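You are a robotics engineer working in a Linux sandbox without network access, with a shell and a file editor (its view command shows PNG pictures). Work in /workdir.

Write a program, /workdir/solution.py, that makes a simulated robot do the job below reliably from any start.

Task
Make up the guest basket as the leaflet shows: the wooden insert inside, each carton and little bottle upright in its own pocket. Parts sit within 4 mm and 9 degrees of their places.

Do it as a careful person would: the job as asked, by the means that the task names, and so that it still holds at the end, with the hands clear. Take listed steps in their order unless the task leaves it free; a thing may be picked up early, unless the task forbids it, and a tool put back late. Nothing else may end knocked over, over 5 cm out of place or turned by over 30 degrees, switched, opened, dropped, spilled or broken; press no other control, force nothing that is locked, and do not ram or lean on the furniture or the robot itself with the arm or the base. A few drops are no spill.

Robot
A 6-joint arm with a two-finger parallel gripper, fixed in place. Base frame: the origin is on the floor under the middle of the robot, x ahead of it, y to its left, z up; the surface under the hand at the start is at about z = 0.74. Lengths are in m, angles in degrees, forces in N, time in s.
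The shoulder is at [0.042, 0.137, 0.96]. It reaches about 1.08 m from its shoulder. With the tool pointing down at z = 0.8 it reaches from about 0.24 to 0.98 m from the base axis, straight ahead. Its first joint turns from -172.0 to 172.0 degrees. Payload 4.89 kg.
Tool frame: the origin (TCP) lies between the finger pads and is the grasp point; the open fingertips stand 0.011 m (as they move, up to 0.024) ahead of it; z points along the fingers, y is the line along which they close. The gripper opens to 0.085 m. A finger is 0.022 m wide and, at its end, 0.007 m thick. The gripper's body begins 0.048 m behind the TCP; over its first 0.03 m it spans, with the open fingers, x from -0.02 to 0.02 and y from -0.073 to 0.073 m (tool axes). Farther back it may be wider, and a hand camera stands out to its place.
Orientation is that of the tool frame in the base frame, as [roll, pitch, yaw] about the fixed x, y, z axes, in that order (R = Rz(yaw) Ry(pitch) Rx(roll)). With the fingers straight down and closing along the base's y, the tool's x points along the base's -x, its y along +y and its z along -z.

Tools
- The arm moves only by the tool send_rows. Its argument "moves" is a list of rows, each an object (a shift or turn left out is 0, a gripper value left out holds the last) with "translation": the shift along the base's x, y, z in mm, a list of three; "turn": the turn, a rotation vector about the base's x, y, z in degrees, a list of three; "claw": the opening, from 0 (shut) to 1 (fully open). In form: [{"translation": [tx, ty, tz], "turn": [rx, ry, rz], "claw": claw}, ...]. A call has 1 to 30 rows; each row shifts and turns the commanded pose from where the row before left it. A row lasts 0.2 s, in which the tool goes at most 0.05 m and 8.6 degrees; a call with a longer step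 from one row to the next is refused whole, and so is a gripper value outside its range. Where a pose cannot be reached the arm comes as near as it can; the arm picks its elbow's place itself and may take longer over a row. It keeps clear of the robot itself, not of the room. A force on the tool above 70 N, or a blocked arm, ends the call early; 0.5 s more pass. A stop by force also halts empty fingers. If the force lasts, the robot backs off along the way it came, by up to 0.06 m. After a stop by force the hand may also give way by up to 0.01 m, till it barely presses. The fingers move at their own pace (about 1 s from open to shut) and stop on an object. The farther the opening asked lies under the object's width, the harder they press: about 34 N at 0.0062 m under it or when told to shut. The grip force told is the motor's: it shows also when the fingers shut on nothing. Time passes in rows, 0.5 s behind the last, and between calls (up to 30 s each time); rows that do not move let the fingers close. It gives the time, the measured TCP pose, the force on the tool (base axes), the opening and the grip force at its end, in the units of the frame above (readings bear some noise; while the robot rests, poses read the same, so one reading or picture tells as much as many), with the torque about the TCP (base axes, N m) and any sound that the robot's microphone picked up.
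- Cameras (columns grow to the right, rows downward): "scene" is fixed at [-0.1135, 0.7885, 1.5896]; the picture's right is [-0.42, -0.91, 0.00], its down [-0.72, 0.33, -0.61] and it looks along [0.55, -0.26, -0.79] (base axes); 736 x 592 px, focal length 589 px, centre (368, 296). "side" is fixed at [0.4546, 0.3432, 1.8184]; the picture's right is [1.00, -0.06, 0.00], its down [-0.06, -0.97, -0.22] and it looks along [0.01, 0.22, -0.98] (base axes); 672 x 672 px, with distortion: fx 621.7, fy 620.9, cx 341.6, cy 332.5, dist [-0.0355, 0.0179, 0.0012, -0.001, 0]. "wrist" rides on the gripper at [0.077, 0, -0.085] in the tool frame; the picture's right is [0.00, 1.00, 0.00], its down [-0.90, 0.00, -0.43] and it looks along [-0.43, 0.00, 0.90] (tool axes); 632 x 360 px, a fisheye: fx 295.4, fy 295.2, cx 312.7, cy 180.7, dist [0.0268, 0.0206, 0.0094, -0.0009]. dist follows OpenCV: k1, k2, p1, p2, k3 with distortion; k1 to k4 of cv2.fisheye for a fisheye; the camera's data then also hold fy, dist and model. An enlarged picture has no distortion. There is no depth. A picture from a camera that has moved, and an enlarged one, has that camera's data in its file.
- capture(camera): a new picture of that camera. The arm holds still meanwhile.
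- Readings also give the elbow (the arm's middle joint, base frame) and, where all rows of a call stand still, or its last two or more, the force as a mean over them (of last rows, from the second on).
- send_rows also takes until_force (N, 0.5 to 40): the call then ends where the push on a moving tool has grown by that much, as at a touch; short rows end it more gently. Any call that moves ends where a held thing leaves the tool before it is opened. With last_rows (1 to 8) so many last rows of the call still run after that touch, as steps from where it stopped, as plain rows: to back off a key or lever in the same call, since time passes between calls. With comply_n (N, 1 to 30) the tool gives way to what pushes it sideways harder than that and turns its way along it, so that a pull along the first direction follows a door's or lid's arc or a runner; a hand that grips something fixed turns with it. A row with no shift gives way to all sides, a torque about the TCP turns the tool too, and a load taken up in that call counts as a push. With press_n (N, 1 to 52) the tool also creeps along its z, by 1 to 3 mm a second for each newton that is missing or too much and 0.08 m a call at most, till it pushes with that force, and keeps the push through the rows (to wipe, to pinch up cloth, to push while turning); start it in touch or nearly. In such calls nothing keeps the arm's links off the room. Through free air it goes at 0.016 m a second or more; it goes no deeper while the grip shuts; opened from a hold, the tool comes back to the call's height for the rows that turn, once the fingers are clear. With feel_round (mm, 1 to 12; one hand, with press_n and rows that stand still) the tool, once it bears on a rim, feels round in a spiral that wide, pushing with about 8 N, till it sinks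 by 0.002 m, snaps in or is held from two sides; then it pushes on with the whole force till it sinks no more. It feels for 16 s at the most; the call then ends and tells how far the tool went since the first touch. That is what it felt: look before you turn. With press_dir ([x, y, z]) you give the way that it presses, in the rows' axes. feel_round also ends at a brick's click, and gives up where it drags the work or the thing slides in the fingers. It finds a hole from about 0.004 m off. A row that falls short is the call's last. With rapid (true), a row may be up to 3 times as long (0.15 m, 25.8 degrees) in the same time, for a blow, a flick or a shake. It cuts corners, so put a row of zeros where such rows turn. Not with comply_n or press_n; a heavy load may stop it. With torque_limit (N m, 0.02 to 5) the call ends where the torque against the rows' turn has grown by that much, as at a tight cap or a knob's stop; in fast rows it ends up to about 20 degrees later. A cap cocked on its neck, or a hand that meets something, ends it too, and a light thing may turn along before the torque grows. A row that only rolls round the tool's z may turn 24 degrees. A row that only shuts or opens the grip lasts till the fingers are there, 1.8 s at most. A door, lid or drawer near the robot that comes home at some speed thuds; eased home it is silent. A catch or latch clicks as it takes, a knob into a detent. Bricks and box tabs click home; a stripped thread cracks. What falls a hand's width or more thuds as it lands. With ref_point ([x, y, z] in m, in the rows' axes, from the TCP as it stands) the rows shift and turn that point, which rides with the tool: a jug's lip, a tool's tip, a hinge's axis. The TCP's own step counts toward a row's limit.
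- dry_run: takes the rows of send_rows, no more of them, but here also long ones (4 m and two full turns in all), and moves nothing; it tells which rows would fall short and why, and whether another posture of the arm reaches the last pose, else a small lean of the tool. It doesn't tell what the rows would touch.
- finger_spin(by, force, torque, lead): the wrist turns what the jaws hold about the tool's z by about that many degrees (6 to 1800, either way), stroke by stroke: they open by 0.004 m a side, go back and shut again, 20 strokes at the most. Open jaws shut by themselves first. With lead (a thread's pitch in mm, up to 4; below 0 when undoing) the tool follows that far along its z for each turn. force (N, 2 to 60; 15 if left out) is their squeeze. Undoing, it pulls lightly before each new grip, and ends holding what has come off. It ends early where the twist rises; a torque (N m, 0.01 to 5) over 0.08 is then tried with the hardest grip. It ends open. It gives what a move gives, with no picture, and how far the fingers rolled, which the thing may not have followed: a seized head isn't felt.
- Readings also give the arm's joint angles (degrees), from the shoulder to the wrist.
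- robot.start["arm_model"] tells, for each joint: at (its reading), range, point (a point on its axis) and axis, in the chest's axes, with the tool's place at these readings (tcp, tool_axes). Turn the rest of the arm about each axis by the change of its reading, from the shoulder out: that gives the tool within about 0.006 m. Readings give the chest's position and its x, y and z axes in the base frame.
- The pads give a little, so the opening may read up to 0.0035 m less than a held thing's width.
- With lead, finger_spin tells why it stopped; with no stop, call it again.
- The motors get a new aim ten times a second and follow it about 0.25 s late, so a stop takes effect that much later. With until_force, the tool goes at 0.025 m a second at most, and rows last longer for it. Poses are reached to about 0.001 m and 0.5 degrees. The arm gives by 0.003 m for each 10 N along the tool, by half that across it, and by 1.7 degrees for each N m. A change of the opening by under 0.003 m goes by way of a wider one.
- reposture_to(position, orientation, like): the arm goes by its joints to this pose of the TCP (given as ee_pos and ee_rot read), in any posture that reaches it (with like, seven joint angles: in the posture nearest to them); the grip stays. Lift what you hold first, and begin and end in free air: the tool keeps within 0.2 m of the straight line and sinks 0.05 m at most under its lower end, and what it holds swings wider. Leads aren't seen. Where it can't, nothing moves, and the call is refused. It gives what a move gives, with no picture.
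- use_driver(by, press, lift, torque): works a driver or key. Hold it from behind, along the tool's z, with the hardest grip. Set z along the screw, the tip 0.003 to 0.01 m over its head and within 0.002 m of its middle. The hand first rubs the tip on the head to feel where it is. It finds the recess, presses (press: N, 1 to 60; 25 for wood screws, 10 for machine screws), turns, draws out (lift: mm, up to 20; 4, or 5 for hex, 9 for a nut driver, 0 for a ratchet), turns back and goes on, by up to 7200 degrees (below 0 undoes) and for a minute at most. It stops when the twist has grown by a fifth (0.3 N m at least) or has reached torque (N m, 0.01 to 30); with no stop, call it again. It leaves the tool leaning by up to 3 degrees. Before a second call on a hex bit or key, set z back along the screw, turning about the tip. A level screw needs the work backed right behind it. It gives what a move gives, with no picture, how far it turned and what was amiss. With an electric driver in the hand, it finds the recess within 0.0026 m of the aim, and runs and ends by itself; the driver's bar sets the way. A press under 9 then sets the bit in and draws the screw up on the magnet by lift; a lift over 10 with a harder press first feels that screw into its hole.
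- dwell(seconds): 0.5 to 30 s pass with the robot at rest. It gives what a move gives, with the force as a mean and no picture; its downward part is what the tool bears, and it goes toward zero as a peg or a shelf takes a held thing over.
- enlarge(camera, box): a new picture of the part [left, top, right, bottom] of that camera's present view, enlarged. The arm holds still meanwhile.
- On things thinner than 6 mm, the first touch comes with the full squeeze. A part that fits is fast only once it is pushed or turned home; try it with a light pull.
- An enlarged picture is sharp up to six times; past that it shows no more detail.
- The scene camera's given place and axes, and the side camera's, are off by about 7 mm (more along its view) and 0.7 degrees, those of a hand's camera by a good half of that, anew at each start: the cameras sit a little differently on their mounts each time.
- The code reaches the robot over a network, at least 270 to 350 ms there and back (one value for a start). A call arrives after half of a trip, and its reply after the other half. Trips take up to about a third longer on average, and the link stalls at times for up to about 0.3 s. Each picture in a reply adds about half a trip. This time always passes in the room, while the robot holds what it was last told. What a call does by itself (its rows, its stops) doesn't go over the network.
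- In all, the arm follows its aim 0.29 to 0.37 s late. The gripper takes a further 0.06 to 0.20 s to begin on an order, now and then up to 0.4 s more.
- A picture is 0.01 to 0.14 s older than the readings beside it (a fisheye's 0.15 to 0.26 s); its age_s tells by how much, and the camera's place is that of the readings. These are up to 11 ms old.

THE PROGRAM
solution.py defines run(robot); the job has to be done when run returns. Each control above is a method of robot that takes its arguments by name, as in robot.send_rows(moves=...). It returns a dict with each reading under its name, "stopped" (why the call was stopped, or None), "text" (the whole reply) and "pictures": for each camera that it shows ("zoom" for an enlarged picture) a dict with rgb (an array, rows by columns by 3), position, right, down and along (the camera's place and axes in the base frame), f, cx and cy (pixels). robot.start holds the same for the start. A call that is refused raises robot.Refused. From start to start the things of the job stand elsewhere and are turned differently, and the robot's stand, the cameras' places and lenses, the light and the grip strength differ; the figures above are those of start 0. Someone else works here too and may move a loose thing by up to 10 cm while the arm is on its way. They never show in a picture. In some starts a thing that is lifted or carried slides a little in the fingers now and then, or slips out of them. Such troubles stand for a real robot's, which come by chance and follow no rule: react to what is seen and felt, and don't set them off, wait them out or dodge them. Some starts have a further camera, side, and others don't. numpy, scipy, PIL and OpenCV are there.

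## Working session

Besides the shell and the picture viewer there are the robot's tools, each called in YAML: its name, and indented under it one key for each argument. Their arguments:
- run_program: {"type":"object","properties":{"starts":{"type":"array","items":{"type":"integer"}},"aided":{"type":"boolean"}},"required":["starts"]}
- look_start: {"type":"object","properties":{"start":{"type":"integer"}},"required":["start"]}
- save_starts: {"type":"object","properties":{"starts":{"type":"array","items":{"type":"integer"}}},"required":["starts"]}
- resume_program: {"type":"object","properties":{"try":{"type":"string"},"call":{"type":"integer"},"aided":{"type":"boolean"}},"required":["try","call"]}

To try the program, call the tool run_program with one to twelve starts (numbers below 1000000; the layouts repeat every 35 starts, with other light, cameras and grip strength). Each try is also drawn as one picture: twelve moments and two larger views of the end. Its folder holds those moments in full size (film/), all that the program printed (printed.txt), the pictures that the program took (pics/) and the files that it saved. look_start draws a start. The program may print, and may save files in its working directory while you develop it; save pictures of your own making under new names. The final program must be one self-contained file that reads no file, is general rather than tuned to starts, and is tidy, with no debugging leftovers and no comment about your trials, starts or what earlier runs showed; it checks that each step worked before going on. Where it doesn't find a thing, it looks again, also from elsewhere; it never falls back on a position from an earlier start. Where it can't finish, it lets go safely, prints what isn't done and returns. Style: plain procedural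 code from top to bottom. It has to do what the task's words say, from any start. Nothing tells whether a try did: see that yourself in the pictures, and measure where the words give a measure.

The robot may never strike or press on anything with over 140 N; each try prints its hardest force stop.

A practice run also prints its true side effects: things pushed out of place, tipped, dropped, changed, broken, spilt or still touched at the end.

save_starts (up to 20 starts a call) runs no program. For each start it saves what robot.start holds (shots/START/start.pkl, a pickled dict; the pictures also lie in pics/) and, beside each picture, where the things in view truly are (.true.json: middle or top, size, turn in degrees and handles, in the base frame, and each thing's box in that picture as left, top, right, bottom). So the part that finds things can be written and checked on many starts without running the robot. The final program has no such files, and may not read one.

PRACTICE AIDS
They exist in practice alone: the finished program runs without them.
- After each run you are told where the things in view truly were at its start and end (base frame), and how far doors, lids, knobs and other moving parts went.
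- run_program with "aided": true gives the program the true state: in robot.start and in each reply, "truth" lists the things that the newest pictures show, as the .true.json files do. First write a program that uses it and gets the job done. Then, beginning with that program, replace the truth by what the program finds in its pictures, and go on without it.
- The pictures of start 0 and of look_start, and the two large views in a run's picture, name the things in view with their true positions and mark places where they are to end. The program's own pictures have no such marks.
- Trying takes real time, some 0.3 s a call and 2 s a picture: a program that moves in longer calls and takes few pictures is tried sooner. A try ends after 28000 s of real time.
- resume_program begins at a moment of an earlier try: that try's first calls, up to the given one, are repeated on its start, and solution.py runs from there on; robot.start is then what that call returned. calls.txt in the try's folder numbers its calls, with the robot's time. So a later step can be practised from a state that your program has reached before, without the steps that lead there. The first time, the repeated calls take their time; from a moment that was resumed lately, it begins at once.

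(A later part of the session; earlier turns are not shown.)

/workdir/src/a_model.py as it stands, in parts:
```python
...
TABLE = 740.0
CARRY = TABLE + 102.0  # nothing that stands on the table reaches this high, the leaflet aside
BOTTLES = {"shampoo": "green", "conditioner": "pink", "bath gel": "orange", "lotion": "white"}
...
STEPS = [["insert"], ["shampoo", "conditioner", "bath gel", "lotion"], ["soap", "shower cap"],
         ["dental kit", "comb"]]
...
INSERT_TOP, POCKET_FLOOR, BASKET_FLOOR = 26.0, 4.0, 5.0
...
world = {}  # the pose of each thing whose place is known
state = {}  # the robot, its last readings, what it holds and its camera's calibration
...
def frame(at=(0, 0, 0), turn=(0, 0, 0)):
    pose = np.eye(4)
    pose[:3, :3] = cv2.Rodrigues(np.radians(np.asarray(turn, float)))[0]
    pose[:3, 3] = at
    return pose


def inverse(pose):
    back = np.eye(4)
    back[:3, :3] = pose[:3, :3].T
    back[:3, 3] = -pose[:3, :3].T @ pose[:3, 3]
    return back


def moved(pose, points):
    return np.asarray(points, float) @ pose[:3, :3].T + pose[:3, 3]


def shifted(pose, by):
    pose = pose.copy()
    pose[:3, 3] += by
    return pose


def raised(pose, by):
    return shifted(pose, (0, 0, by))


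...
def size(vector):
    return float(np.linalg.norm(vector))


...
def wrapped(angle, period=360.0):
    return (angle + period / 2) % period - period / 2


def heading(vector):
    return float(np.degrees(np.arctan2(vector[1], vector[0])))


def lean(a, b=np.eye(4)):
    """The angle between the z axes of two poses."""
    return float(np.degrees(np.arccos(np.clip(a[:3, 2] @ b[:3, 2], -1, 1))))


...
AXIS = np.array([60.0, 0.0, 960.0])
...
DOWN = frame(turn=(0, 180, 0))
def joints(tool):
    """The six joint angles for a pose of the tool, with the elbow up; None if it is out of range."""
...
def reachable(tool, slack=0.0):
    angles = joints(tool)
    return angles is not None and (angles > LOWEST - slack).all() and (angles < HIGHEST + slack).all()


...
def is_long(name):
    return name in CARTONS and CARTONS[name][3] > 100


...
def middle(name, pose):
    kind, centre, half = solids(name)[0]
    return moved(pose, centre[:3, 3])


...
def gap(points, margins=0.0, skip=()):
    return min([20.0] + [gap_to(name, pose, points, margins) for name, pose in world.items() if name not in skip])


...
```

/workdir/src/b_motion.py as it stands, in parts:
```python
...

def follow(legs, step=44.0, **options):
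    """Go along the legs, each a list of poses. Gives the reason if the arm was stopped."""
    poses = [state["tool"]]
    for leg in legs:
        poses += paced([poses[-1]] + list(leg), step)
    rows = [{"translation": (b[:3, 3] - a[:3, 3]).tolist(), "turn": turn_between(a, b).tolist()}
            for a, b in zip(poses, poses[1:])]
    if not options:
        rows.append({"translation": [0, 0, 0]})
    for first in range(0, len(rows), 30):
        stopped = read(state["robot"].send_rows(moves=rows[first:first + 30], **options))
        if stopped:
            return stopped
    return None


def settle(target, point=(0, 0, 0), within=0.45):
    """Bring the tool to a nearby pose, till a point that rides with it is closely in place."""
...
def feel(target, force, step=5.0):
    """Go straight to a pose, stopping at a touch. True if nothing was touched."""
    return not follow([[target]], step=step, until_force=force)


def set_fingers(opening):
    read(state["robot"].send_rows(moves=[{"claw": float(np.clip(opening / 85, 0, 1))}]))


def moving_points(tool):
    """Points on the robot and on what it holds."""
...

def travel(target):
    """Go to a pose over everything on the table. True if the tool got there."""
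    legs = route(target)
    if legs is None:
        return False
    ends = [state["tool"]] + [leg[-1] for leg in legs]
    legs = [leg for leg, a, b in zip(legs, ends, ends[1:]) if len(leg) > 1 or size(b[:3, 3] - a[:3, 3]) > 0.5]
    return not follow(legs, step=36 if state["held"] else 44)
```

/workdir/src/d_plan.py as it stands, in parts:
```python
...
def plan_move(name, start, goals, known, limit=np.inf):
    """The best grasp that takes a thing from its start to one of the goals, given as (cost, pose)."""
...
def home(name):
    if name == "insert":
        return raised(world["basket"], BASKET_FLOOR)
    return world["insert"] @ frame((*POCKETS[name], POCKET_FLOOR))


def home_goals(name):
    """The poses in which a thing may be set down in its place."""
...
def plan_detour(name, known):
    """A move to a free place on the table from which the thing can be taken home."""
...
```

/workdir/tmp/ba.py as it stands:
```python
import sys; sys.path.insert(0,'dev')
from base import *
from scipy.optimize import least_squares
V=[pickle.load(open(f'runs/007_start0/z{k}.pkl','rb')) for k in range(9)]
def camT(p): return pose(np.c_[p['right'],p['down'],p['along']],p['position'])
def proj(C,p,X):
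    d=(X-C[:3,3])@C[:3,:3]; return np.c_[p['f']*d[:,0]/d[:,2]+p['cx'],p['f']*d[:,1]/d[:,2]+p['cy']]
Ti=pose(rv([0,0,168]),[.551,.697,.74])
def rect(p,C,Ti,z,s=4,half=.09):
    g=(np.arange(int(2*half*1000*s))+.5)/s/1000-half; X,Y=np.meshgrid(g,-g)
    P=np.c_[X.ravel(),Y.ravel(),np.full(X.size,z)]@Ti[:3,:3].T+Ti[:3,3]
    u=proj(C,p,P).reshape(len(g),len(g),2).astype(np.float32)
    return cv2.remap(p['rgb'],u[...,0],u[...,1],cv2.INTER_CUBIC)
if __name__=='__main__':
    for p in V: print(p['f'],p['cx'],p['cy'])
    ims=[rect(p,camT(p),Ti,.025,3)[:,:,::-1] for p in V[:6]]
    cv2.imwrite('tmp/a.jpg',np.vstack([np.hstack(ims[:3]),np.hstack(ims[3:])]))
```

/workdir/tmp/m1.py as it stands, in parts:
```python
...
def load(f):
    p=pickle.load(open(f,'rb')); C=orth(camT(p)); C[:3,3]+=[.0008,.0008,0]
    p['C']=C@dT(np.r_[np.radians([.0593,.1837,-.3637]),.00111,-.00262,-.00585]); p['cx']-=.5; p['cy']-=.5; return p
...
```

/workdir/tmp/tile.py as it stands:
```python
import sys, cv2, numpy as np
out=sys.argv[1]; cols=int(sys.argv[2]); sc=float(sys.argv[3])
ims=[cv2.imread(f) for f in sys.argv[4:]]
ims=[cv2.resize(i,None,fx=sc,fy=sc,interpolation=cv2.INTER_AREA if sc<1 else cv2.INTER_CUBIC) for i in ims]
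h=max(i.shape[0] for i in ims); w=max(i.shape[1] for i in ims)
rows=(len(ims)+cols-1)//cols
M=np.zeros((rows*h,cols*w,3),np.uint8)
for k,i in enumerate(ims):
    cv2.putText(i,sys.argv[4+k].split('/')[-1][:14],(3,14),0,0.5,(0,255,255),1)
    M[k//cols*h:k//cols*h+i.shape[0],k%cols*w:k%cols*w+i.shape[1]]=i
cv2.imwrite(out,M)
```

View /workdir/tmp/a.jpg

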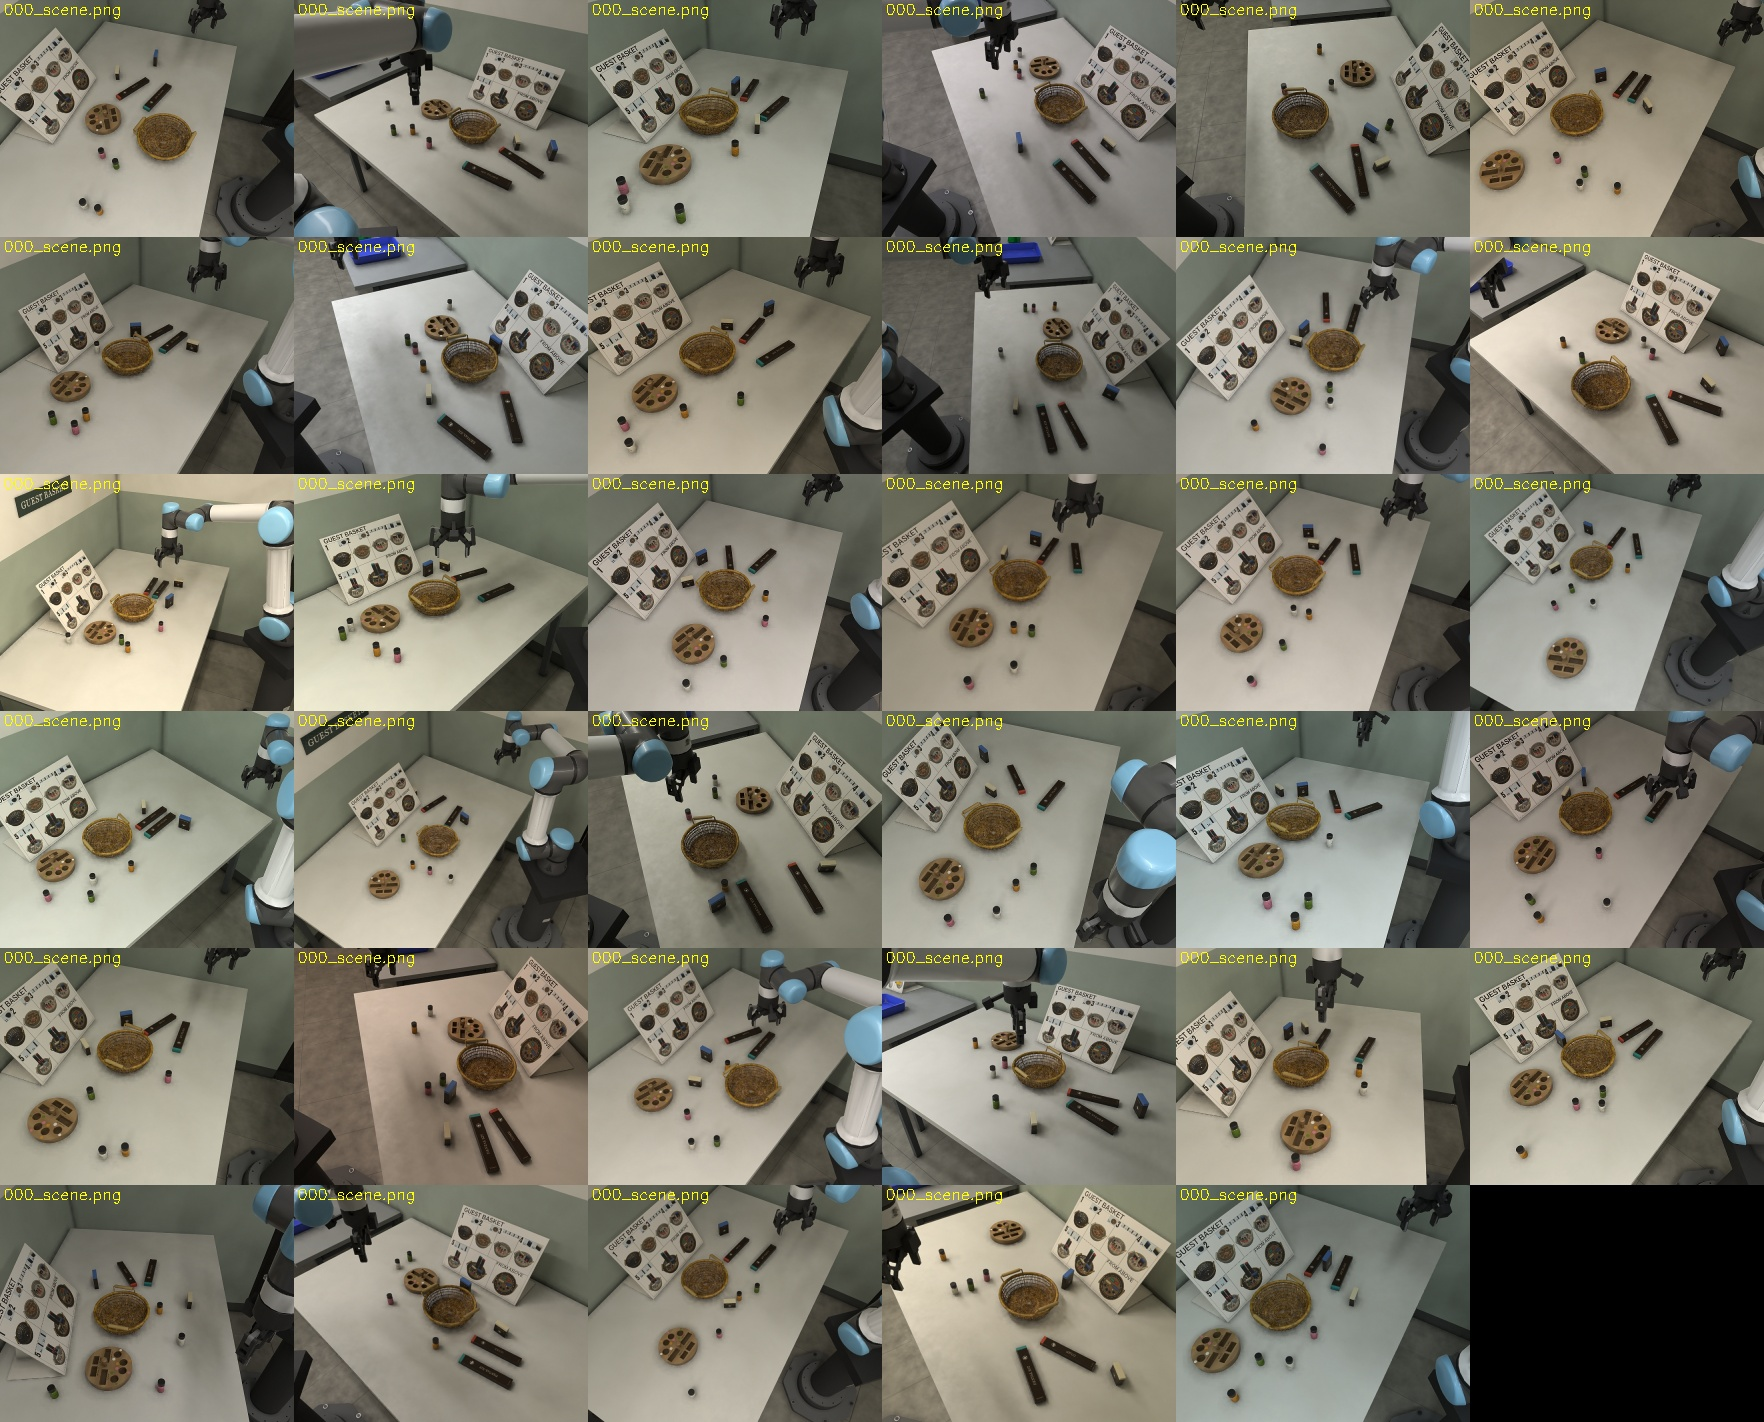

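```bash
cd /workdir; cat tmp/ba3.py; python3 - <<'E'
import pickle,numpy as np
np.set_printoptions(precision=4,suppress=True)
s=pickle.load(open('shots/3/start.pkl','rb')); print(s.keys()); print(s['arm_model'])
p=pickle.load(open('runs/009_start0/l0.pkl','rb')); print({k:v for k,v in p.items() if k not in('rgb',)})
E
```

```text
import sys; sys.path.insert(0,'tmp')
from ba import *
from scipy.ndimage import map_coordinates
V=[pickle.load(open(f'runs/009_start0/i{k}.pkl','rb')) for k in range(8)]+[pickle.load(open(f'runs/007_start0/z{k}.pkl','rb')) for k in range(9)]
D0=np.array([[-26.2,-13.5],[-64.5,-32.5],[-9.4,-28.2],[-23,-68.5],[9.4,-28.2],[23,-68.5],[26.2,-13.5],[64.5,-32.5]])/1000
RAD=np.array([.0055,.0045]*4)
def dT(v): return pose(Rot.from_rotvec(v[:3]).as_matrix(),v[3:6])
def orth(C): u,_,vt=np.linalg.svd(C[:3,:3]); return pose(u@vt,C[:3,3])
NOM=pose(np.c_[[0,1,0],[-.9026,0,-.4305],[-.4305,0,.9026]],[.077,0,-.0845]); NOM=orth(NOM)
def cam(p,x,mode):
    C=orth(camT(p))
    if mode=='tool': C=p['tool']@NOM
    if mode=='mix': C[:3,3]=p['tool'][:3,3]+C[:3,:3]@np.linalg.inv(NOM)[:3,3]*-1
    return C@dT(x[:6])
a=np.linspace(0,2*np.pi,32,endpoint=False); circ=np.c_[np.cos(a),np.sin(a),0*a]
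def W(P): return P@Ti[:3,:3].T+Ti[:3,3]
def measure(p,C,c,r,rng):
    lab=p.setdefault('lab',cv2.cvtColor(p['rgb'].astype(np.float32)/255,cv2.COLOR_RGB2Lab))
    t=np.arange(-rng,rng+1e-9,.00005)
    P=c+circ[:,None]*(r+t)[None,:,None]; u=proj(C,p,W(P.reshape(-1,3))).astype(np.float32).reshape(32,-1,2)
    pr=np.stack([map_coordinates(lab[...,k],[u[...,1],u[...,0]],order=3,prefilter=False) for k in range(3)],-1)
    d=np.median(pr[:,0],0)-np.median(pr[:,-1],0); d/=np.linalg.norm(d)
    g=-np.gradient(pr@d,axis=1); g=cv2.GaussianBlur(g,(0,1),4)
    tt=t[g.argmax(1)]; w=g.max(1)
    A=np.c_[circ[:,:2],np.ones(32)]
    s=least_squares(lambda v:(A@v-tt)*1000,np.zeros(3),loss='cauchy',f_scale=.1)
    return c+[s.x[0],s.x[1],0], r+s.x[2], np.mean(abs(s.fun)<.2)
x=np.r_[np.radians([-.07,0,-.04]),.0022,-.0027,-.006,D0.ravel(),.026,0]; mode='cam'
for it in range(4):
    obs=[]; rr=[]
    for vi,p in enumerate(V):
        C=cam(p,x,mode)
        for k in range(8):
            c=np.r_[x[6+2*k:8+2*k],x[22]]
            c,r,q=measure(p,C,c,RAD[k],.003); c,r,q=measure(p,C,c,RAD[k],.0015)
            if q>.85: obs.append((vi,k,proj(C,p,W(c[None]))[0])); rr.append((k,r))
    def res(x,mode,free=0):
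        Cs=[cam(p,x,mode) for p in V]; P=W(np.c_[x[6:22].reshape(8,2),np.full(8,x[22])])
        return np.r_[np.concatenate([proj(Cs[vi],{'f':V[vi]['f'],'cx':V[vi]['cx']+x[23]*free,'cy':V[vi]['cy']+x[23]*free},P[k][None])[0]-u for vi,k,u in obs]),x[23]*1e-3]
    r=least_squares(res,x,args=(mode,),x_scale=.001,loss='soft_l1',f_scale=.5); x=r.x
    print(len(obs),np.sqrt(np.mean(r.fun**2)))
rr=np.array(rr); print([round(rr[rr[:,0]==k,1].mean()*1000,2) for k in range(8)])
for m,free in [('cam',0),('cam',1),('tool',0),('mix',0)]:
    r=least_squares(res,x,args=(m,free),x_scale=.001,loss='soft_l1',f_scale=.5); y=r.x
    print(m,'rms',np.sqrt(np.mean(r.fun**2)),'rot',np.degrees(y[:3]),'t',y[3:6]*1000,'z',y[22],y[23]); print((y[6:22].reshape(8,2)*1000).round(2).tolist())
    print(np.array([r.fun[:-1].reshape(-1,2)[[o[0]==vi for o in obs]].mean(0) for vi in range(len(V))]).T.round(2))
np.save('tmp/cal0.npy',x)
dict_keys(['stopped', 'text', 'clock', 'ee_pos', 'ee_rot', 'force', 'ft_torque', 'opening', 'grasp_force', 'joint angles', 'elbow', 'chest position', 'chest axes', 'pictures', 'arm_model'])
{'at': [38.47, -2.05, 0.0, 97.08, 95.03, 90.0, 38.47], 'range': [[-170.0, 170.0], [-95.0, 112.0], [0.0, 0.0], [2.0, 164.0], [-66.0, 273.0], [-170.0, 170.0], [-175.0, 175.0]], 'point': [[0.06, 0.0, 0.0], [-0.0258, 0.1081, 0.0], [-0.0258, 0.1081, 0.0], [0.0438, -0.004, 0.4247], [0.3495, 0.2389, 0.3903], [0.2705, 0.3384, 0.3903], [0.3488, 0.4006, 0.2903]], 'axis': [[0.0, 0.0, 1.0], [-0.6221, 0.783, 0.0], [0.0, 0.0, 0.0], [-0.6221, 0.783, 0.0], [0.6221, -0.783, 0.0], [-0.783, -0.6221, 0.0], [0.0, 0.0, -1.0]], 'slides': [False, False, False, False, False, False, False], 'tcp': [0.3488, 0.4006, 0.1483], 'tool_axes': [[-1.0, 0.0, 0.0], [0.0, 1.0, 0.0], [0.0, 0.0, -1.0]]}
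{'position': array([0.4943, 0.6002, 1.2251]), 'right': array([-0.7165,  0.6975,  0.0015]), 'down': array([0.4929, 0.5049, 0.7087]), 'along': array([ 0.4936,  0.5085, -0.7055]), 'f': 482.6, 'cx': 316.4, 'cy': 316.4, 'age_s': 0.174, 'tool': array([[-0.6568, -0.7173,  0.2326,  0.5652],
       [-0.6754,  0.6967,  0.2417,  0.6734],
       [-0.3355,  0.0016, -0.9421,  1.1714],
       [ 0.    ,  0.    ,  0.    ,  1.    ]]), 'truth': [{'name': 'guest basket', 'centre': [0.331, 0.509, 0.784], 'size': [0.244, 0.221, 0.089], 'yaw': 42.0, 'tilt': 0, 'foot_top_z': [0.74, 0.829], 'handles': [[0.407, 0.584, 0.821], [0.254, 0.434, 0.821]]}, {'name': 'wooden insert', 'centre': [0.551, 0.697, 0.773], 'size': [0.158, 0.158, 0.066], 'yaw': 168.0, 'tilt': 0, 'foot_top_z': [0.74, 0.806]}, {'name': 'guest soap carton', 'centre': [0.795, 0.534, 0.766], 'size': [0.054, 0.018, 0.052], 'yaw': -25.0, 'tilt': 0, 'foot_top_z': [0.74, 0.792]}, {'name': 'shower cap carton', 'centre': [0.801, 0.309, 0.776], 'size': [0.054, 0.018, 0.072], 'yaw': 144.0, 'tilt': 0, 'foot_top_z': [0.74, 0.812]}, {'name': 'dental kit carton', 'centre': [0.566, 0.417, 0.748], 'size': [0.036, 0.017, 0.192], 'yaw': 28.0, 'tilt': 90, 'foot_top_z': [0.74, 0.757]}, {'name': 'comb carton', 'centre': [0.671, 0.501, 0.748], 'size': [0.031, 0.016, 0.192], 'yaw': 16.0, 'tilt': 90, 'foot_top_z': [0.74, 0.756]}, {'name': 'guest shampoo miniature', 'centre': [0.312, 0.728, 0.767], 'size': [0.024, 0.024, 0.055], 'yaw': 72.0, 'tilt': 0, 'foot_top_z': [0.74, 0.795]}, {'name': 'guest conditioner miniature', 'centre': [0.38, 0.761, 0.767], 'size': [0.024, 0.024, 0.055], 'yaw': 102.0, 'tilt': 0, 'foot_top_z': [0.74, 0.795]}, {'name': 'guest bath gel miniature', 'centre': [0.177, 0.841, 0.767], 'size': [0.024, 0.024, 0.055], 'yaw': -32.0, 'tilt':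 0, 'foot_top_z': [0.74, 0.795]}, {'name': 'guest lotion miniature', 'centre': [0.218, 0.881, 0.767], 'size': [0.024, 0.024, 0.055], 'yaw': -39.0, 'tilt': 0, 'foot_top_z': [0.74, 0.795]}, {'name': 'leaflet', 'centre': [0.743, 0.855, 0.873], 'size': [0.42, 0.193, 0.265], 'yaw': -44.0, 'tilt': 0, 'foot_top_z': [0.74, 1.005]}], 'opening': 0.0851}
```

```bash
cd /workdir; cat > src/c_camera.py <<'E'


# ---------------------------------------------------------------- the hand's camera

MOUNT = frame((77, 0, -84.5), (0, -25.5, 0)) @ frame(turn=(0, 0, 90))
FIELD = 0.66  # the tangent of half the angle that a picture takes in


def snap():
    """An undistorted picture of the middle of the hand camera's view."""
    rows, columns = state["robot"].start["pictures"]["wrist"]["rgb"].shape[:2]
    box = [(columns - rows) // 2, 0, (columns + rows) // 2, rows]
    picture = state["robot"].enlarge(camera="wrist", box=box)["pictures"]["zoom"]
    return make_view(picture)


def make_view(picture):
    if "mount" not in state:
        axes = np.stack([picture["right"], picture["down"], picture["along"]], axis=1)
        state["mount"] = MOUNT.copy()
        state["mount"][:3, :3] = Rotation.from_matrix(state["tool"][:3, :3].T @ axes).as_matrix()
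    return {"tool": state["tool"], "opening": state["opening"], "rgb": picture["rgb"]}


def aimed(point, azimuth, elevation, range_, aside=0.0):
    """The tool's pose that has the camera look at a point, from the given direction and range."""
    eye = frame(point, (0, 0, azimuth)) @ frame(turn=(0, elevation - 90, 0)) @ frame((0, 0, range_))
    return eye @ DOWN @ frame(turn=(0, 0, 90)) @ frame(turn=(0, aside, 0)) @ inverse(MOUNT)
E
cat > src/f_task.py <<'E'


# ---------------------------------------------------------------- the job

def survey(robot):
    scene = robot.start["pictures"]["scene"]
    eye, along = np.array(scene["position"]) * 1000, np.array(scene["along"])
    centre = heading(eye + along * (TABLE - eye[2]) / along[2] - AXIS)
    side = np.sign(wrapped(heading(state["tool"][:3, 3] - AXIS) - centre)) or 1
    views = []
    for index, swing in enumerate((30, 2, -26)[::int(side)]):
        for elevation in (72, 44)[::1 - 2 * (index % 2)]:
            eye = moved(frame((AXIS[0], 0, TABLE), (0, 0, centre + swing)), (500, 0, 540))
            if travel(aimed(eye, centre + swing, elevation, 0)):
                views.append(snap())
    find_all(views)


def in_place(name):
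    if name not in world:
        return False
    off = size((middle(name, world[name]) - middle(name, home(name))))
    return off < 3.0 and lean(world[name]) < 4


def take(name, plan):
    """Look at a thing from right above its grasp, grip it and lift it. True if it is in the hand."""
    before = world[name]
    if not travel(raised(before @ plan["grasp"], 130 if is_long(name) else 95), plan["opening"]):
        return False
    if not observe(snap(), name) or size(middle(name, world[name]) - middle(name, before)) > 8:
        return False
    tool = world[name] @ plan["grasp"]
    follow([[raised(tool, 30)]], step=30)
    settle(raised(tool, 30))
    if not feel(tool, 6):
        follow([[raised(state["tool"], 60)]])
        return False
    settle(tool)
    set_fingers(0)
    if not -4.5 < state["opening"] - plan["width"] < 2:
        set_fingers(plan["opening"])
        follow([[raised(state["tool"], 60)]])
        return False
    grip = inverse(state["tool"]) @ world.pop(name)
    state["held"], state["grip"], state["width"] = name, grip, plan["width"]
    return True


def still_held():
    if state["held"] and state["opening"] < state["width"] - 6:
        state["held"] = None
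    return state["held"] is not None


def put(name, plan, at_home):
    base = "basket" if name == "insert" else "insert"
    relative = inverse(world[base]) @ plan["goal"]
    mouth = 62.0 if name == "insert" else INSERT_TOP - POCKET_FLOOR if at_home else 4.0
    for attempt in range(4):
        goal = world[base] @ relative if at_home else plan["goal"]
        arrived = travel(raised(goal @ inverse(state["grip"]), CARRY - goal[2, 3]))
        if not still_held():
            return
        if not arrived:
            continue
        view = snap()
        observe_grip(view)
        if at_home and not is_long(name):
            observe(view, base)
        if at_home and size((world[base] @ relative - goal)[:3, 3]) > 8:
            continue
        goal = world[base] @ relative if at_home else plan["goal"]
        tool = goal @ inverse(state["grip"])
        follow([[shifted(tool, (0, 0, state["tool"][2, 3] - tool[2, 3]))], [raised(tool, mouth + 7)]], step=20)
        settle(raised(tool, mouth + 7), state["grip"][:3, 3])
        touched = not feel(raised(tool, -2.5), 4, step=3 if name != "insert" else 5)
        if not still_held():
            return
        short = (state["tool"] @ state["grip"])[2, 3] - goal[2, 3]
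        note("put", name, touched, short, state["force"])
        if short < 3:
            break
        follow([[raised(state["tool"], mouth + 10 - short)]], step=20)
    world[name] = state["tool"] @ state["grip"]
    state["held"] = None
    set_fingers(plan["release"])
    follow([[raised(state["tool"], 40)]], step=14)
    follow([[raised(state["tool"], 60)]])
    observe(snap(), name)


def deliver(name):
    for attempt in range(7):
        if name not in world:
            search(name)
        if name not in world:
            return False
        if in_place(name):
            return True
        known = {}
        plan = plan_move(name, world[name], home_goals(name), known)
        at_home = plan is not None
        plan = plan or plan_detour(name, known)
        if plan is None:
            return False
        note("plan", name, at_home, plan["cost"], lean(plan["grasp"], DOWN), plan["grasp"][:3, 3])
        if take(name, plan):
            put(name, plan, at_home)
    return in_place(name)


def run(robot):
    state.update(robot=robot, held=None)
    read(robot.start)
    survey(robot)
    state["ground"] = [middle(name, pose)[:2] for name, pose in world.items() if name != "leaflet"]
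    calibrate()
    for name in sum(STEPS, []):
        if not deliver(name):
            print("not done:", name)
    follow([[raised(state["tool"], 60)]])
E
cat > dev/stub.py <<'E'


import pickle, time
np.set_printoptions(precision=1, suppress=True, linewidth=200)
NAMES={'guest basket':'basket','wooden insert':'insert','guest soap carton':'soap','shower cap carton':'shower cap','dental kit carton':'dental kit','comb carton':'comb','guest shampoo miniature':'shampoo','guest conditioner miniature':'conditioner','guest bath gel miniature':'bath gel','guest lotion miniature':'lotion','leaflet':'leaflet'}
LOG={'n':0,'clock':0}
def note(*a): print('[%5.1f]'%LOG['clock'],*[round(float(x),2) if isinstance(x,float) else x for x in a])
def from_truth(t):
    n=NAMES[t['name']]; c=np.array(t['centre'])*1000; h=t['size'][2]*1000
    if n=='leaflet': return n,frame((c[0],c[1],TABLE),(0,0,t['yaw']))@frame((0,-96,0))
    if t['tilt']>45:
        p=frame(c,(0,0,t['yaw']))@frame(turn=(-90,0,0))@frame((0,0,-h/2)); return n,p
    return n,frame((c[0],c[1],t['foot_top_z'][0]*1000),(0,0,t['yaw']))
_read=read
def read(reply):
    LOG['clock']=reply['clock']; s=_read(reply)
    if s: note('STOP',s,state['force'])
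    if 'sound' in reply['text'] or 'hear' in reply['text']: note('TEXT',reply['text'][-300:])
    return s
def snap(tag=''):
    r=state["robot"].enlarge(camera="wrist", box=[136,0,496,360]); p=r["pictures"]["zoom"]
    v=make_view(p); v['truth']={NAMES[t['name']]:t for t in r['truth']}
    import inspect
    tag=inspect.stack()[1].function
    d={k:p[k] for k in p if k!='rgb'}; d.update(tool=state['tool'],opening=state['opening'],held=state['held'],grip=state.get('grip'),world=dict(world),truth=v['truth'],tag=tag,clock=LOG['clock'])
    pickle.dump(d,open('v%03d.pkl'%LOG['n'],'wb')); cv2.imwrite('v%03d.png'%LOG['n'],p['rgb'][:,:,::-1]); LOG['n']+=1
    return v
def find_all(views):
    for v in views:
        for n,t in v['truth'].items(): world[n]=from_truth(t)[1]
    note('found',list(world))
def calibrate():
    c=moved(world['insert'],(0,-20,26)); out=heading(c-AXIS)
    for az,el,rg in [(0,70,420),(-70,62,230),(0,60,200),(70,62,230),(80,60,380)]:
        T=aimed(c,out+az,el,rg)
        if reachable(T) and gap(*moving_points(T))>10 and travel(T): snap()
        else: note('no view',az,el,rg)
def observe(view,name):
    for n,t in view['truth'].items():
        if n==state['held']: continue
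        p=from_truth(t)[1]
        if n in world:
            d=size(middle(n,p)-middle(n,world[n]))
            if d>3 or n==name: note('  seen',n,'moved' if d>3 else '',middle(n,p)-middle(n,world[n]),'tilt',t['tilt'],'yaw',t['yaw'],'z',t['foot_top_z'])
            if n in BOTTLES and t['tilt']<45: p[:3,:3]=frame(turn=(0,0,heading(world[n][:3,0])))[:3,:3]
        world[n]=p
    if name not in view['truth']: world.pop(name,None); note('  not seen',name)
    return name in view['truth']
def observe_grip(view):
    n=state['held']; t=view['truth'].get(n)
    if t is None: note('  held not in truth'); return
    p=state['tool']@state['grip']; c=middle(n,p) if n!='insert' else moved(p,(0,0,33))
    d=np.array(t['centre'])*1000-c
    note('  in hand',n,d,'tilt',t['tilt'],'vs',lean(p),'yaw',t['yaw'],'vs',heading(p[:3,0]),'opening',state['opening'])
    if size(d)>1.2: state['grip']=inverse(state['tool'])@shifted(p,d)
def search(name):
    note('search',name); survey(state['robot'])
E
python3 - <<'E'
s=open('/workdir/src/b_motion.py').read()
s=s.replace('def follow(legs, step=44.0, **options):','def follow(legs, step=44.0, opening=None, **options):')
s=s.replace('''    if not options:
        rows.append''','''    if opening is not None:
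        rows[0]["claw"] = opening / 85
    if not options:
        rows.append''')
s=s.replace('def travel(target):','def travel(target, opening=None):').replace('''return not follow(legs, step=36 if state["held"] else 44)''','''return not follow(legs or [[target]], 36 if state["held"] else 44, opening)''')
open('/workdir/src/b_motion.py','w').write(s)
E
cat src/a_model.py src/b_motion.py src/c_camera.py src/d_plan.py src/f_task.py dev/stub.py > solution.py; python3 -c "
exec(open('solution.py').read())
print(MOUNT.round(3)); T=aimed((560,0,1280),0,72,0); print(T, joints(T), (T@MOUNT).round(2)); T=aimed((560,0,1280),0,44,0); print(joints(T),reachable(T))"
```

```text
[[  0.   -0.9  -0.4  77. ]
 [  1.    0.    0.    0. ]
 [  0.   -0.4   0.9 -84.5]
 [  0.    0.    0.    1. ]]
[[  -1.    -0.    -0.1  625.3]
 [  -0.     1.    -0.    -0. ]
 [   0.1   -0.    -1.  1186.2]
 [   0.     0.     0.     1. ]] [-13.   13.   67.5  73.2  91.7 -12.9] [[  -0.     0.9    0.3  560. ]
 [   1.     0.    -0.    -0. ]
 [  -0.     0.3   -0.9 1280. ]
 [   0.     0.     0.     1. ]]
[-15.    2.   82.8 104.6  84.8 -14.1] True
```

run_program:
  starts: [0,1]
  aided: true

```text
start 0: the program ran to its end; ended at 443 s after 249 calls; force stops 0; side effects: none; picture: runs/010_start0/film.png
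truly, at the start (base frame, m): guest basket middle [0.331, 0.509, 0.784], turned 42.0 degrees; wooden insert middle [0.551, 0.697, 0.773], turned 168.0 degrees; guest soap carton middle [0.795, 0.534, 0.766], turned -25.0 degrees; shower cap carton middle [0.801, 0.309, 0.776], turned 144.0 degrees; dental kit carton middle [0.566, 0.417, 0.748], turned 28.0 degrees; comb carton middle [0.671, 0.501, 0.748], turned 16.0 degrees; guest shampoo miniature middle [0.312, 0.728, 0.767], turned 72.0 degrees; guest conditioner miniature middle [0.38, 0.761, 0.767], turned 102.0 degrees; guest bath gel miniature middle [0.177, 0.841, 0.767], turned -32.0 degrees; guest lotion miniature middle [0.218, 0.881, 0.767], turned -39.0 degrees
truly, at the end (base frame, m): guest basket middle [0.332, 0.51, 0.784], turned 42.0 degrees; wooden insert middle [0.333, 0.512, 0.778], turned 43.0 degrees; guest soap carton middle [0.294, 0.493, 0.775], turned 43.0 degrees; shower cap carton middle [0.355, 0.548, 0.785], turned -137.0 degrees; dental kit carton middle [0.283, 0.532, 0.845], turned 42.0 degrees; comb carton middle [0.315, 0.561, 0.845], turned 43.0 degrees; guest shampoo miniature middle [0.315, 0.463, 0.776], turned 58.0 degrees; guest conditioner miniature middle [0.353, 0.466, 0.776], turned 72.0 degrees; guest bath gel miniature middle [0.377, 0.487, 0.776], turned -62.0 degrees; guest lotion miniature middle [0.383, 0.528, 0.776], turned -62.0 degrees

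[240.4] put lotion True 19.5 [ 0.8 -0.1 -0.5]
[244.1]   in hand lotion [-0.6  0.5 -0.6] tilt 0 vs 0.3 yaw -63.0 vs -62.4 opening 23.2
[244.1]   seen insert  [0. 0. 0.] tilt 0 yaw 43.0 z [0.745, 0.811]
[255.9] STOP stopped in row 13: the force on the tool changed by as much as was asked; the commanded pose now lies on the row's line, as far along as the tool got [ 0.4 -0.2 -0.1]
[255.9] put lotion True -0.0 [ 0.4 -0.2 -0.1]
[261.8]   seen lotion  [-0.9  0.5  0. ] tilt 0 yaw -62.0 z [0.749, 0.804]
[261.8] plan soap True 5.28 15.0 [10.   0.  56.7]
[268.0]   seen soap  [0. 0. 0.] tilt 0 yaw -25.0 z [0.74, 0.792]
[291.1]   in hand soap [ 0.1 -0.2  0.2] tilt 0 vs 0.1 yaw 43.0 vs 43.1 opening 18.0
[291.1]   seen insert  [0. 0. 0.] tilt 0 yaw 43.0 z [0.745, 0.811]
[302.0] STOP stopped in row 13: the force on the tool changed by as much as was asked; the commanded pose now lies on the row's line, as far along as the tool got [-1.1  0.1  0.2]
[302.0] put soap True 0.02 [-1.1  0.1  0.2]
[307.2]   seen soap  [-0.2 -0.2 -0. ] tilt 0 yaw 43.0 z [0.749, 0.801]
[307.2] plan shower cap True 1.31 0.0 [ 0. -0. 88.]
[312.1]   seen shower cap  [0. 0. 0.] tilt 0 yaw 144.0 z [0.74, 0.812]
[335.4]   in hand shower cap [0.  1.1 0.7] tilt 1 vs 0.28 yaw -137.0 vs -137.3 opening 18.1
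[335.4]   seen insert  [0. 0. 0.] tilt 0 yaw 43.0 z [0.745, 0.811]
[347.4] STOP stopped in row 13: the force on the tool changed by as much as was asked; the commanded pose now lies on the row's line, as far along as the tool got [0.9 0.7 0.5]
[347.4] put shower cap True 0.5 [0.9 0.7 0.5]
[352.9]   seen shower cap  [-0.3 -1.4 -0.5] tilt 0 yaw -137.0 z [0.749, 0.821]
[352.9] plan dental kit True 7.12 60.0 [ -0.  -18.7 166.5]
[357.4]   seen dental kit  [0. 0. 0.] tilt 90 yaw 28.0 z [0.74, 0.757]
[377.6]   in hand dental kit [ 1.1 -0.4 -0. ] tilt 0 vs 0.11 yaw 43.0 vs 43.07 opening 36.0
[389.4] STOP stopped in row 13: the force on the tool changed by as much as was asked; the commanded pose now lies on the row's line, as far along as the tool got [ 0.4 -0.3  1.7]
[389.4] put dental kit True 0.04 [ 0.4 -0.3  1.7]
[394.8]   seen dental kit  [ 0.6 -0.5 -0. ] tilt 0 yaw 43.0 z [0.749, 0.941]
[394.8] plan comb True 10.71 60.0 [ -0.  -19.2 180.8]
[399.8]   seen comb  [0. 0. 0.] tilt 90 yaw 16.0 z [0.74, 0.756]
[423.1]   in hand comb [0.4 0.  0.3] tilt 4 vs 3.41 yaw 43.0 vs 42.96 opening 30.8
[434.9] put comb False -0.83 [ 1.3 -0.8  3.3]
[440.5]   seen comb moved [-4.  -3.3 -0. ] tilt 0 yaw 43.0 z [0.749, 0.941]

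start 1: the program ran to its end; ended at 491 s after 266 calls; force stops 0; side effects: none; picture: runs/010_start1/film.png
truly, at the start (base frame, m): guest basket middle [0.471, 0.601, 0.784], turned -42.0 degrees; wooden insert middle [0.309, 0.789, 0.773], turned -60.0 degrees; guest soap carton middle [0.648, 0.495, 0.766], turned 81.0 degrees; shower cap carton middle [0.772, 0.425, 0.776], turned 77.0 degrees; dental kit carton middle [0.481, 0.34, 0.748], turned 54.0 degrees; comb carton middle [0.634, 0.398, 0.748], turned 38.0 degrees; guest shampoo miniature middle [0.104, 0.611, 0.767], turned 12.0 degrees; guest conditioner miniature middle [0.266, 0.512, 0.767], turned 78.0 degrees; guest bath gel miniature middle [0.192, 0.609, 0.767], turned 158.0 degrees; guest lotion miniature middle [0.055, 0.818, 0.767], turned -23.0 degrees
truly, at the end (base frame, m): guest basket middle [0.47, 0.602, 0.784], turned -42.0 degrees; wooden insert middle [0.468, 0.602, 0.778], turned -42.0 degrees; guest soap carton middle [0.446, 0.638, 0.775], turned 138.0 degrees; shower cap carton middle [0.507, 0.583, 0.785], turned 138.0 degrees; dental kit carton middle [0.483, 0.654, 0.845], turned -43.0 degrees; comb carton middle [0.515, 0.624, 0.845], turned -42.0 degrees; guest shampoo miniature middle [0.418, 0.616, 0.776], turned 33.0 degrees; guest conditioner miniature middle [0.424, 0.577, 0.776], turned 92.0 degrees; guest bath gel miniature middle [0.448, 0.555, 0.776], turned 63.0 degrees; guest lotion miniature middle [0.487, 0.554, 0.776], turned -116.0 degrees; leaflet middle [0.71, 0.817, 0.873], turned -48.0 degrees
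] tilt 0 vs 0.1 yaw 137.0 vs 137.1 opening 17.9
[276.0]   seen insert  [0. 0. 0.] tilt 0 yaw -43.0 z [0.745, 0.811]
[288.2] put soap False -0.0 [ 0.6 -0.4  3.6]
[293.8]   seen soap  [0.5 0.3 0. ] tilt 0 yaw 137.0 z [0.749, 0.801]
[293.8] plan shower cap True 1.94 0.0 [-0.  0. 88.]
[298.3]   seen shower cap  [0. 0. 0.] tilt 0 yaw 77.0 z [0.74, 0.812]
[318.1]   in hand shower cap [-0.5 -0.9 -0.3] tilt 0 vs 0.3 yaw 137.0 vs 136.8 opening 18.0
[318.1]   seen insert  [0. 0. 0.] tilt 0 yaw -43.0 z [0.745, 0.811]
[330.1] STOP stopped in row 12: the force on the tool changed by as much as was asked; the commanded pose now lies on the row's line, as far along as the tool got [-0.1  0.2  1.1]
[330.1] put shower cap True 0.0 [-0.1  0.2  1.1]
[335.5]   seen shower cap  [ 0.  -0.6 -0. ] tilt 0 yaw 137.0 z [0.749, 0.821]
[335.5] plan dental kit True 4.97 45.0 [ -0.  -17.6 187.3]
[339.0]   seen dental kit  [0. 0. 0.] tilt 90 yaw 54.0 z [0.74, 0.757]
[359.2]   in hand dental kit [-0.4  0.1  0.2] tilt 0 vs 0.21 yaw -43.0 vs -42.97 opening 36.2
[371.6] STOP stopped in row 13: the force on the tool changed by as much as was asked; the commanded pose now lies on the row's line, as far along as the tool got [-1.  -0.3  0.3]
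[371.6] put dental kit True 0.32 [-1.  -0.3  0.3]
[377.3]   seen dental kit  [-0.9  0.8 -0.3] tilt 0 yaw -43.0 z [0.749, 0.941]
[377.3] plan comb False 15.7 90.0 [ -0.  -17.6 169.7]
[383.2]   seen comb  [0. 0. 0.] tilt 90 yaw 38.0 z [0.74, 0.756]
[410.5]   in hand comb [-0.  -0.3 -0.3] tilt 90 vs 89.9 yaw -148.0 vs -147.3 opening 30.6
[421.5] put comb False -0.1 [-0.6  0.9  1.8]
[427.0]   seen comb  [-0.3 -0.8  0.2] tilt 90 yaw -148.0 z [0.74, 0.756]
[427.0] plan comb True 8.18 45.0 [ -0.  -18.  187.7]
[430.5]   seen comb  [0. 0. 0.] tilt 90 yaw -148.0 z [0.74, 0.756]
[455.3]   in hand comb [ 0.9 -0.  -0.7] tilt 4 vs 3.85 yaw -42.0 vs -42.15 opening 30.9
[466.2] STOP stopped in row 6: the force on the tool changed by as much as was asked; the commanded pose now lies on the row's line, as far along as the tool got [ 0.1 -0.1  0.1]
[466.2] put comb True 20.99 [ 0.1 -0.1  0.1]
[470.3]   in hand comb [ 0.5 -0.2 -2. ] tilt 3 vs 3.36 yaw -42.0 vs -42.35 opening 30.9
[482.7] STOP stopped in row 13: the force on the tool changed by as much as was asked; the commanded pose now lies on the row's line, as far along as the tool got [ 0.5 -0.1  1.2]
[482.7] put comb True -0.04 [ 0.5 -0.1  1.2]
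[488.8]   seen comb moved [-3.6  3.  -0.8] tilt 0 yaw -42.0 z [0.749, 0.941]
```

View /workdir/runs/010_start0/film.png

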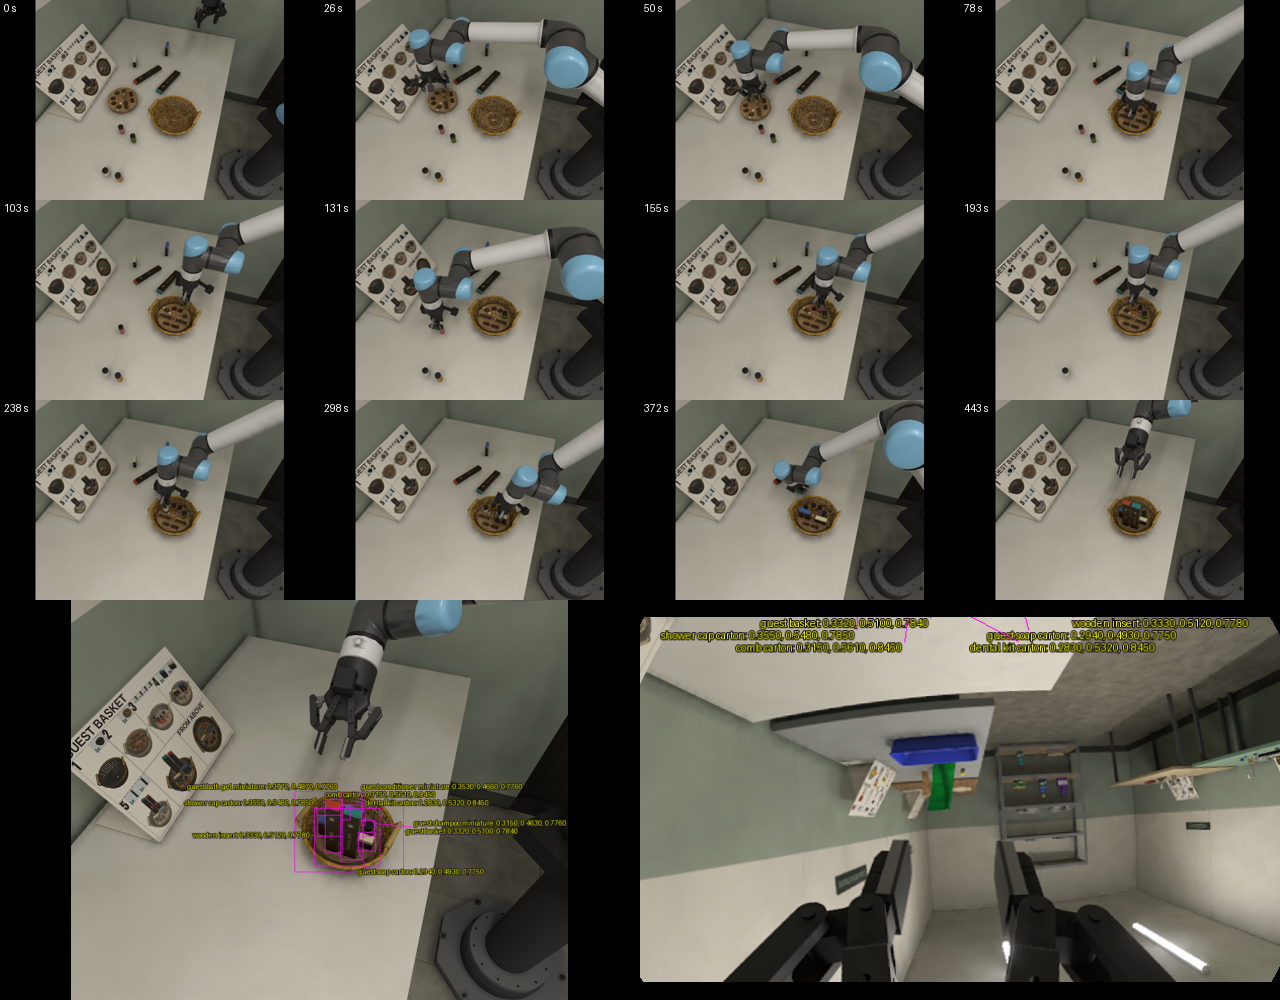

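```bash
cd /workdir; cut -c1-150 runs/010_start0/printed.txt | sed 's/stopped in row \([0-9]*\): the force on the tool changed.*/row \1/' | head -50; ls runs/010_start0 | wc -l
```

```text
[ 17.9] found ['basket', 'insert', 'soap', 'shower cap', 'dental kit', 'comb', 'shampoo', 'conditioner', 'bath gel', 'lotion']
[ 36.5] plan insert True 2.79 0.0 [-0.  12.  70.4]
[ 39.8]   seen insert moved [-26.  48.   0.] tilt 0 yaw 169.0 z [0.74, 0.806]
[ 39.8] plan insert True 2.76 0.0 [-0.  12.  70.4]
[ 42.3]   seen insert  [0. 0. 0.] tilt 0 yaw 169.0 z [0.74, 0.806]
[ 66.0]   in hand insert [-0.5  0.9 -0.4] tilt 0 vs 0.3 yaw 42.0 vs 42.1 opening 19.0
[ 66.0]   seen basket  [0. 0. 0.] tilt 0 yaw 42.0 z [0.74, 0.829]
[ 78.4] STOP row 17
[ 78.4] put insert True 0.02 [ 0.9  0.1 -1.3]
[ 83.9]   seen insert  [-0.1  0.8 -0. ] tilt 0 yaw 42.0 z [0.745, 0.811]
[ 83.9] plan shampoo True 0.06 0.0 [-0.   0.  61.2]
[ 87.2]   seen shampoo  [0. 0. 0.] tilt 0 yaw 72.0 z [0.74, 0.795]
[103.3]   in hand shampoo [-0.6  0.7  0.5] tilt 0 vs 0.14 yaw 57.0 vs 57.1 opening 23.2
[103.3]   seen insert  [0. 0. 0.] tilt 0 yaw 42.0 z [0.745, 0.811]
[115.4] STOP row 13
[115.4] put shampoo True -0.0 [ 0.1 -0.4  0.1]
[120.8]   seen shampoo  [-0.1  0.6  0. ] tilt 0 yaw 57.0 z [0.749, 0.804]
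[120.8] plan conditioner True 0.17 0.0 [-0.   0.  61.2]
[124.4]   seen conditioner  [0. 0. 0.] tilt 0 yaw 102.0 z [0.74, 0.795]
[146.2]   in hand conditioner [-0.3  0.7  0.2] tilt 0 vs 0.2 yaw 72.0 vs 72.2 opening 23.5
[146.2]   seen insert  [0. 0. 0.] tilt 0 yaw 42.0 z [0.745, 0.811]
[158.0] STOP row 13
[158.0] put conditioner True -0.0 [-0.1 -0.7  1.1]
[163.5]   seen conditioner  [-1.3 -0.6  0. ] tilt 0 yaw 71.0 z [0.749, 0.804]
[163.5] plan bath gel True 0.02 0.0 [ 0.  -0.  61.2]
[167.7]   seen bath gel  [0. 0. 0.] tilt 0 yaw -32.0 z [0.74, 0.795]
[189.9]   in hand bath gel [-0.2  1.2 -0.1] tilt 0 vs 0.14 yaw -63.0 vs -63.3 opening 23.5
[189.9]   seen insert  [0. 0. 0.] tilt 0 yaw 42.0 z [0.745, 0.811]
[201.8] STOP row 13
[201.8] put bath gel True 0.2 [0.2 0.4 0.2]
[207.2]   seen bath gel  [ 0.2 -0.  -0.2] tilt 0 yaw -62.0 z [0.749, 0.804]
[207.2] plan lotion True 0.32 0.0 [ 0.  -0.  61.2]
[211.7]   seen lotion  [0. 0. 0.] tilt 0 yaw -39.0 z [0.74, 0.795]
[234.0]   in hand lotion [-0.4  0.3 -0.3] tilt 0 vs 0.1 yaw -62.0 vs -61.9 opening 23.2
[234.0]   seen insert  [0. 0. 0.] tilt 0 yaw 43.0 z [0.745, 0.811]
[240.4] STOP row 6
[240.4] put lotion True 19.5 [ 0.8 -0.1 -0.5]
[244.1]   in hand lotion [-0.6  0.5 -0.6] tilt 0 vs 0.3 yaw -63.0 vs -62.4 opening 23.2
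[244.1]   seen insert  [0. 0. 0.] tilt 0 yaw 43.0 z [0.745, 0.811]
[255.9] STOP row 13
[255.9] put lotion True -0.0 [ 0.4 -0.2 -0.1]
[261.8]   seen lotion  [-0.9  0.5  0. ] tilt 0 yaw -62.0 z [0.749, 0.804]
[261.8] plan soap True 5.28 15.0 [10.   0.  56.7]
[268.0]   seen soap  [0. 0. 0.] tilt 0 yaw -25.0 z [0.74, 0.792]
[291.1]   in hand soap [ 0.1 -0.2  0.2] tilt 0 vs 0.1 yaw 43.0 vs 43.1 opening 18.0
[291.1]   seen insert  [0. 0. 0.] tilt 0 yaw 43.0 z [0.745, 0.811]
[302.0] STOP row 13
[302.0] put soap True 0.02 [-1.1  0.1  0.2]
[307.2]   seen soap  [-0.2 -0.2 -0. ] tilt 0 yaw 43.0 z [0.749, 0.801]
[307.2] plan shower cap True 1.31 0.0 [ 0. -0. 88.]
86
```

```bash
cd /workdir; python3 tmp/tile.py tmp/a.jpg 6 0.5 runs/010_start1/v0{00..29}.png
```

```text
(no output)
```

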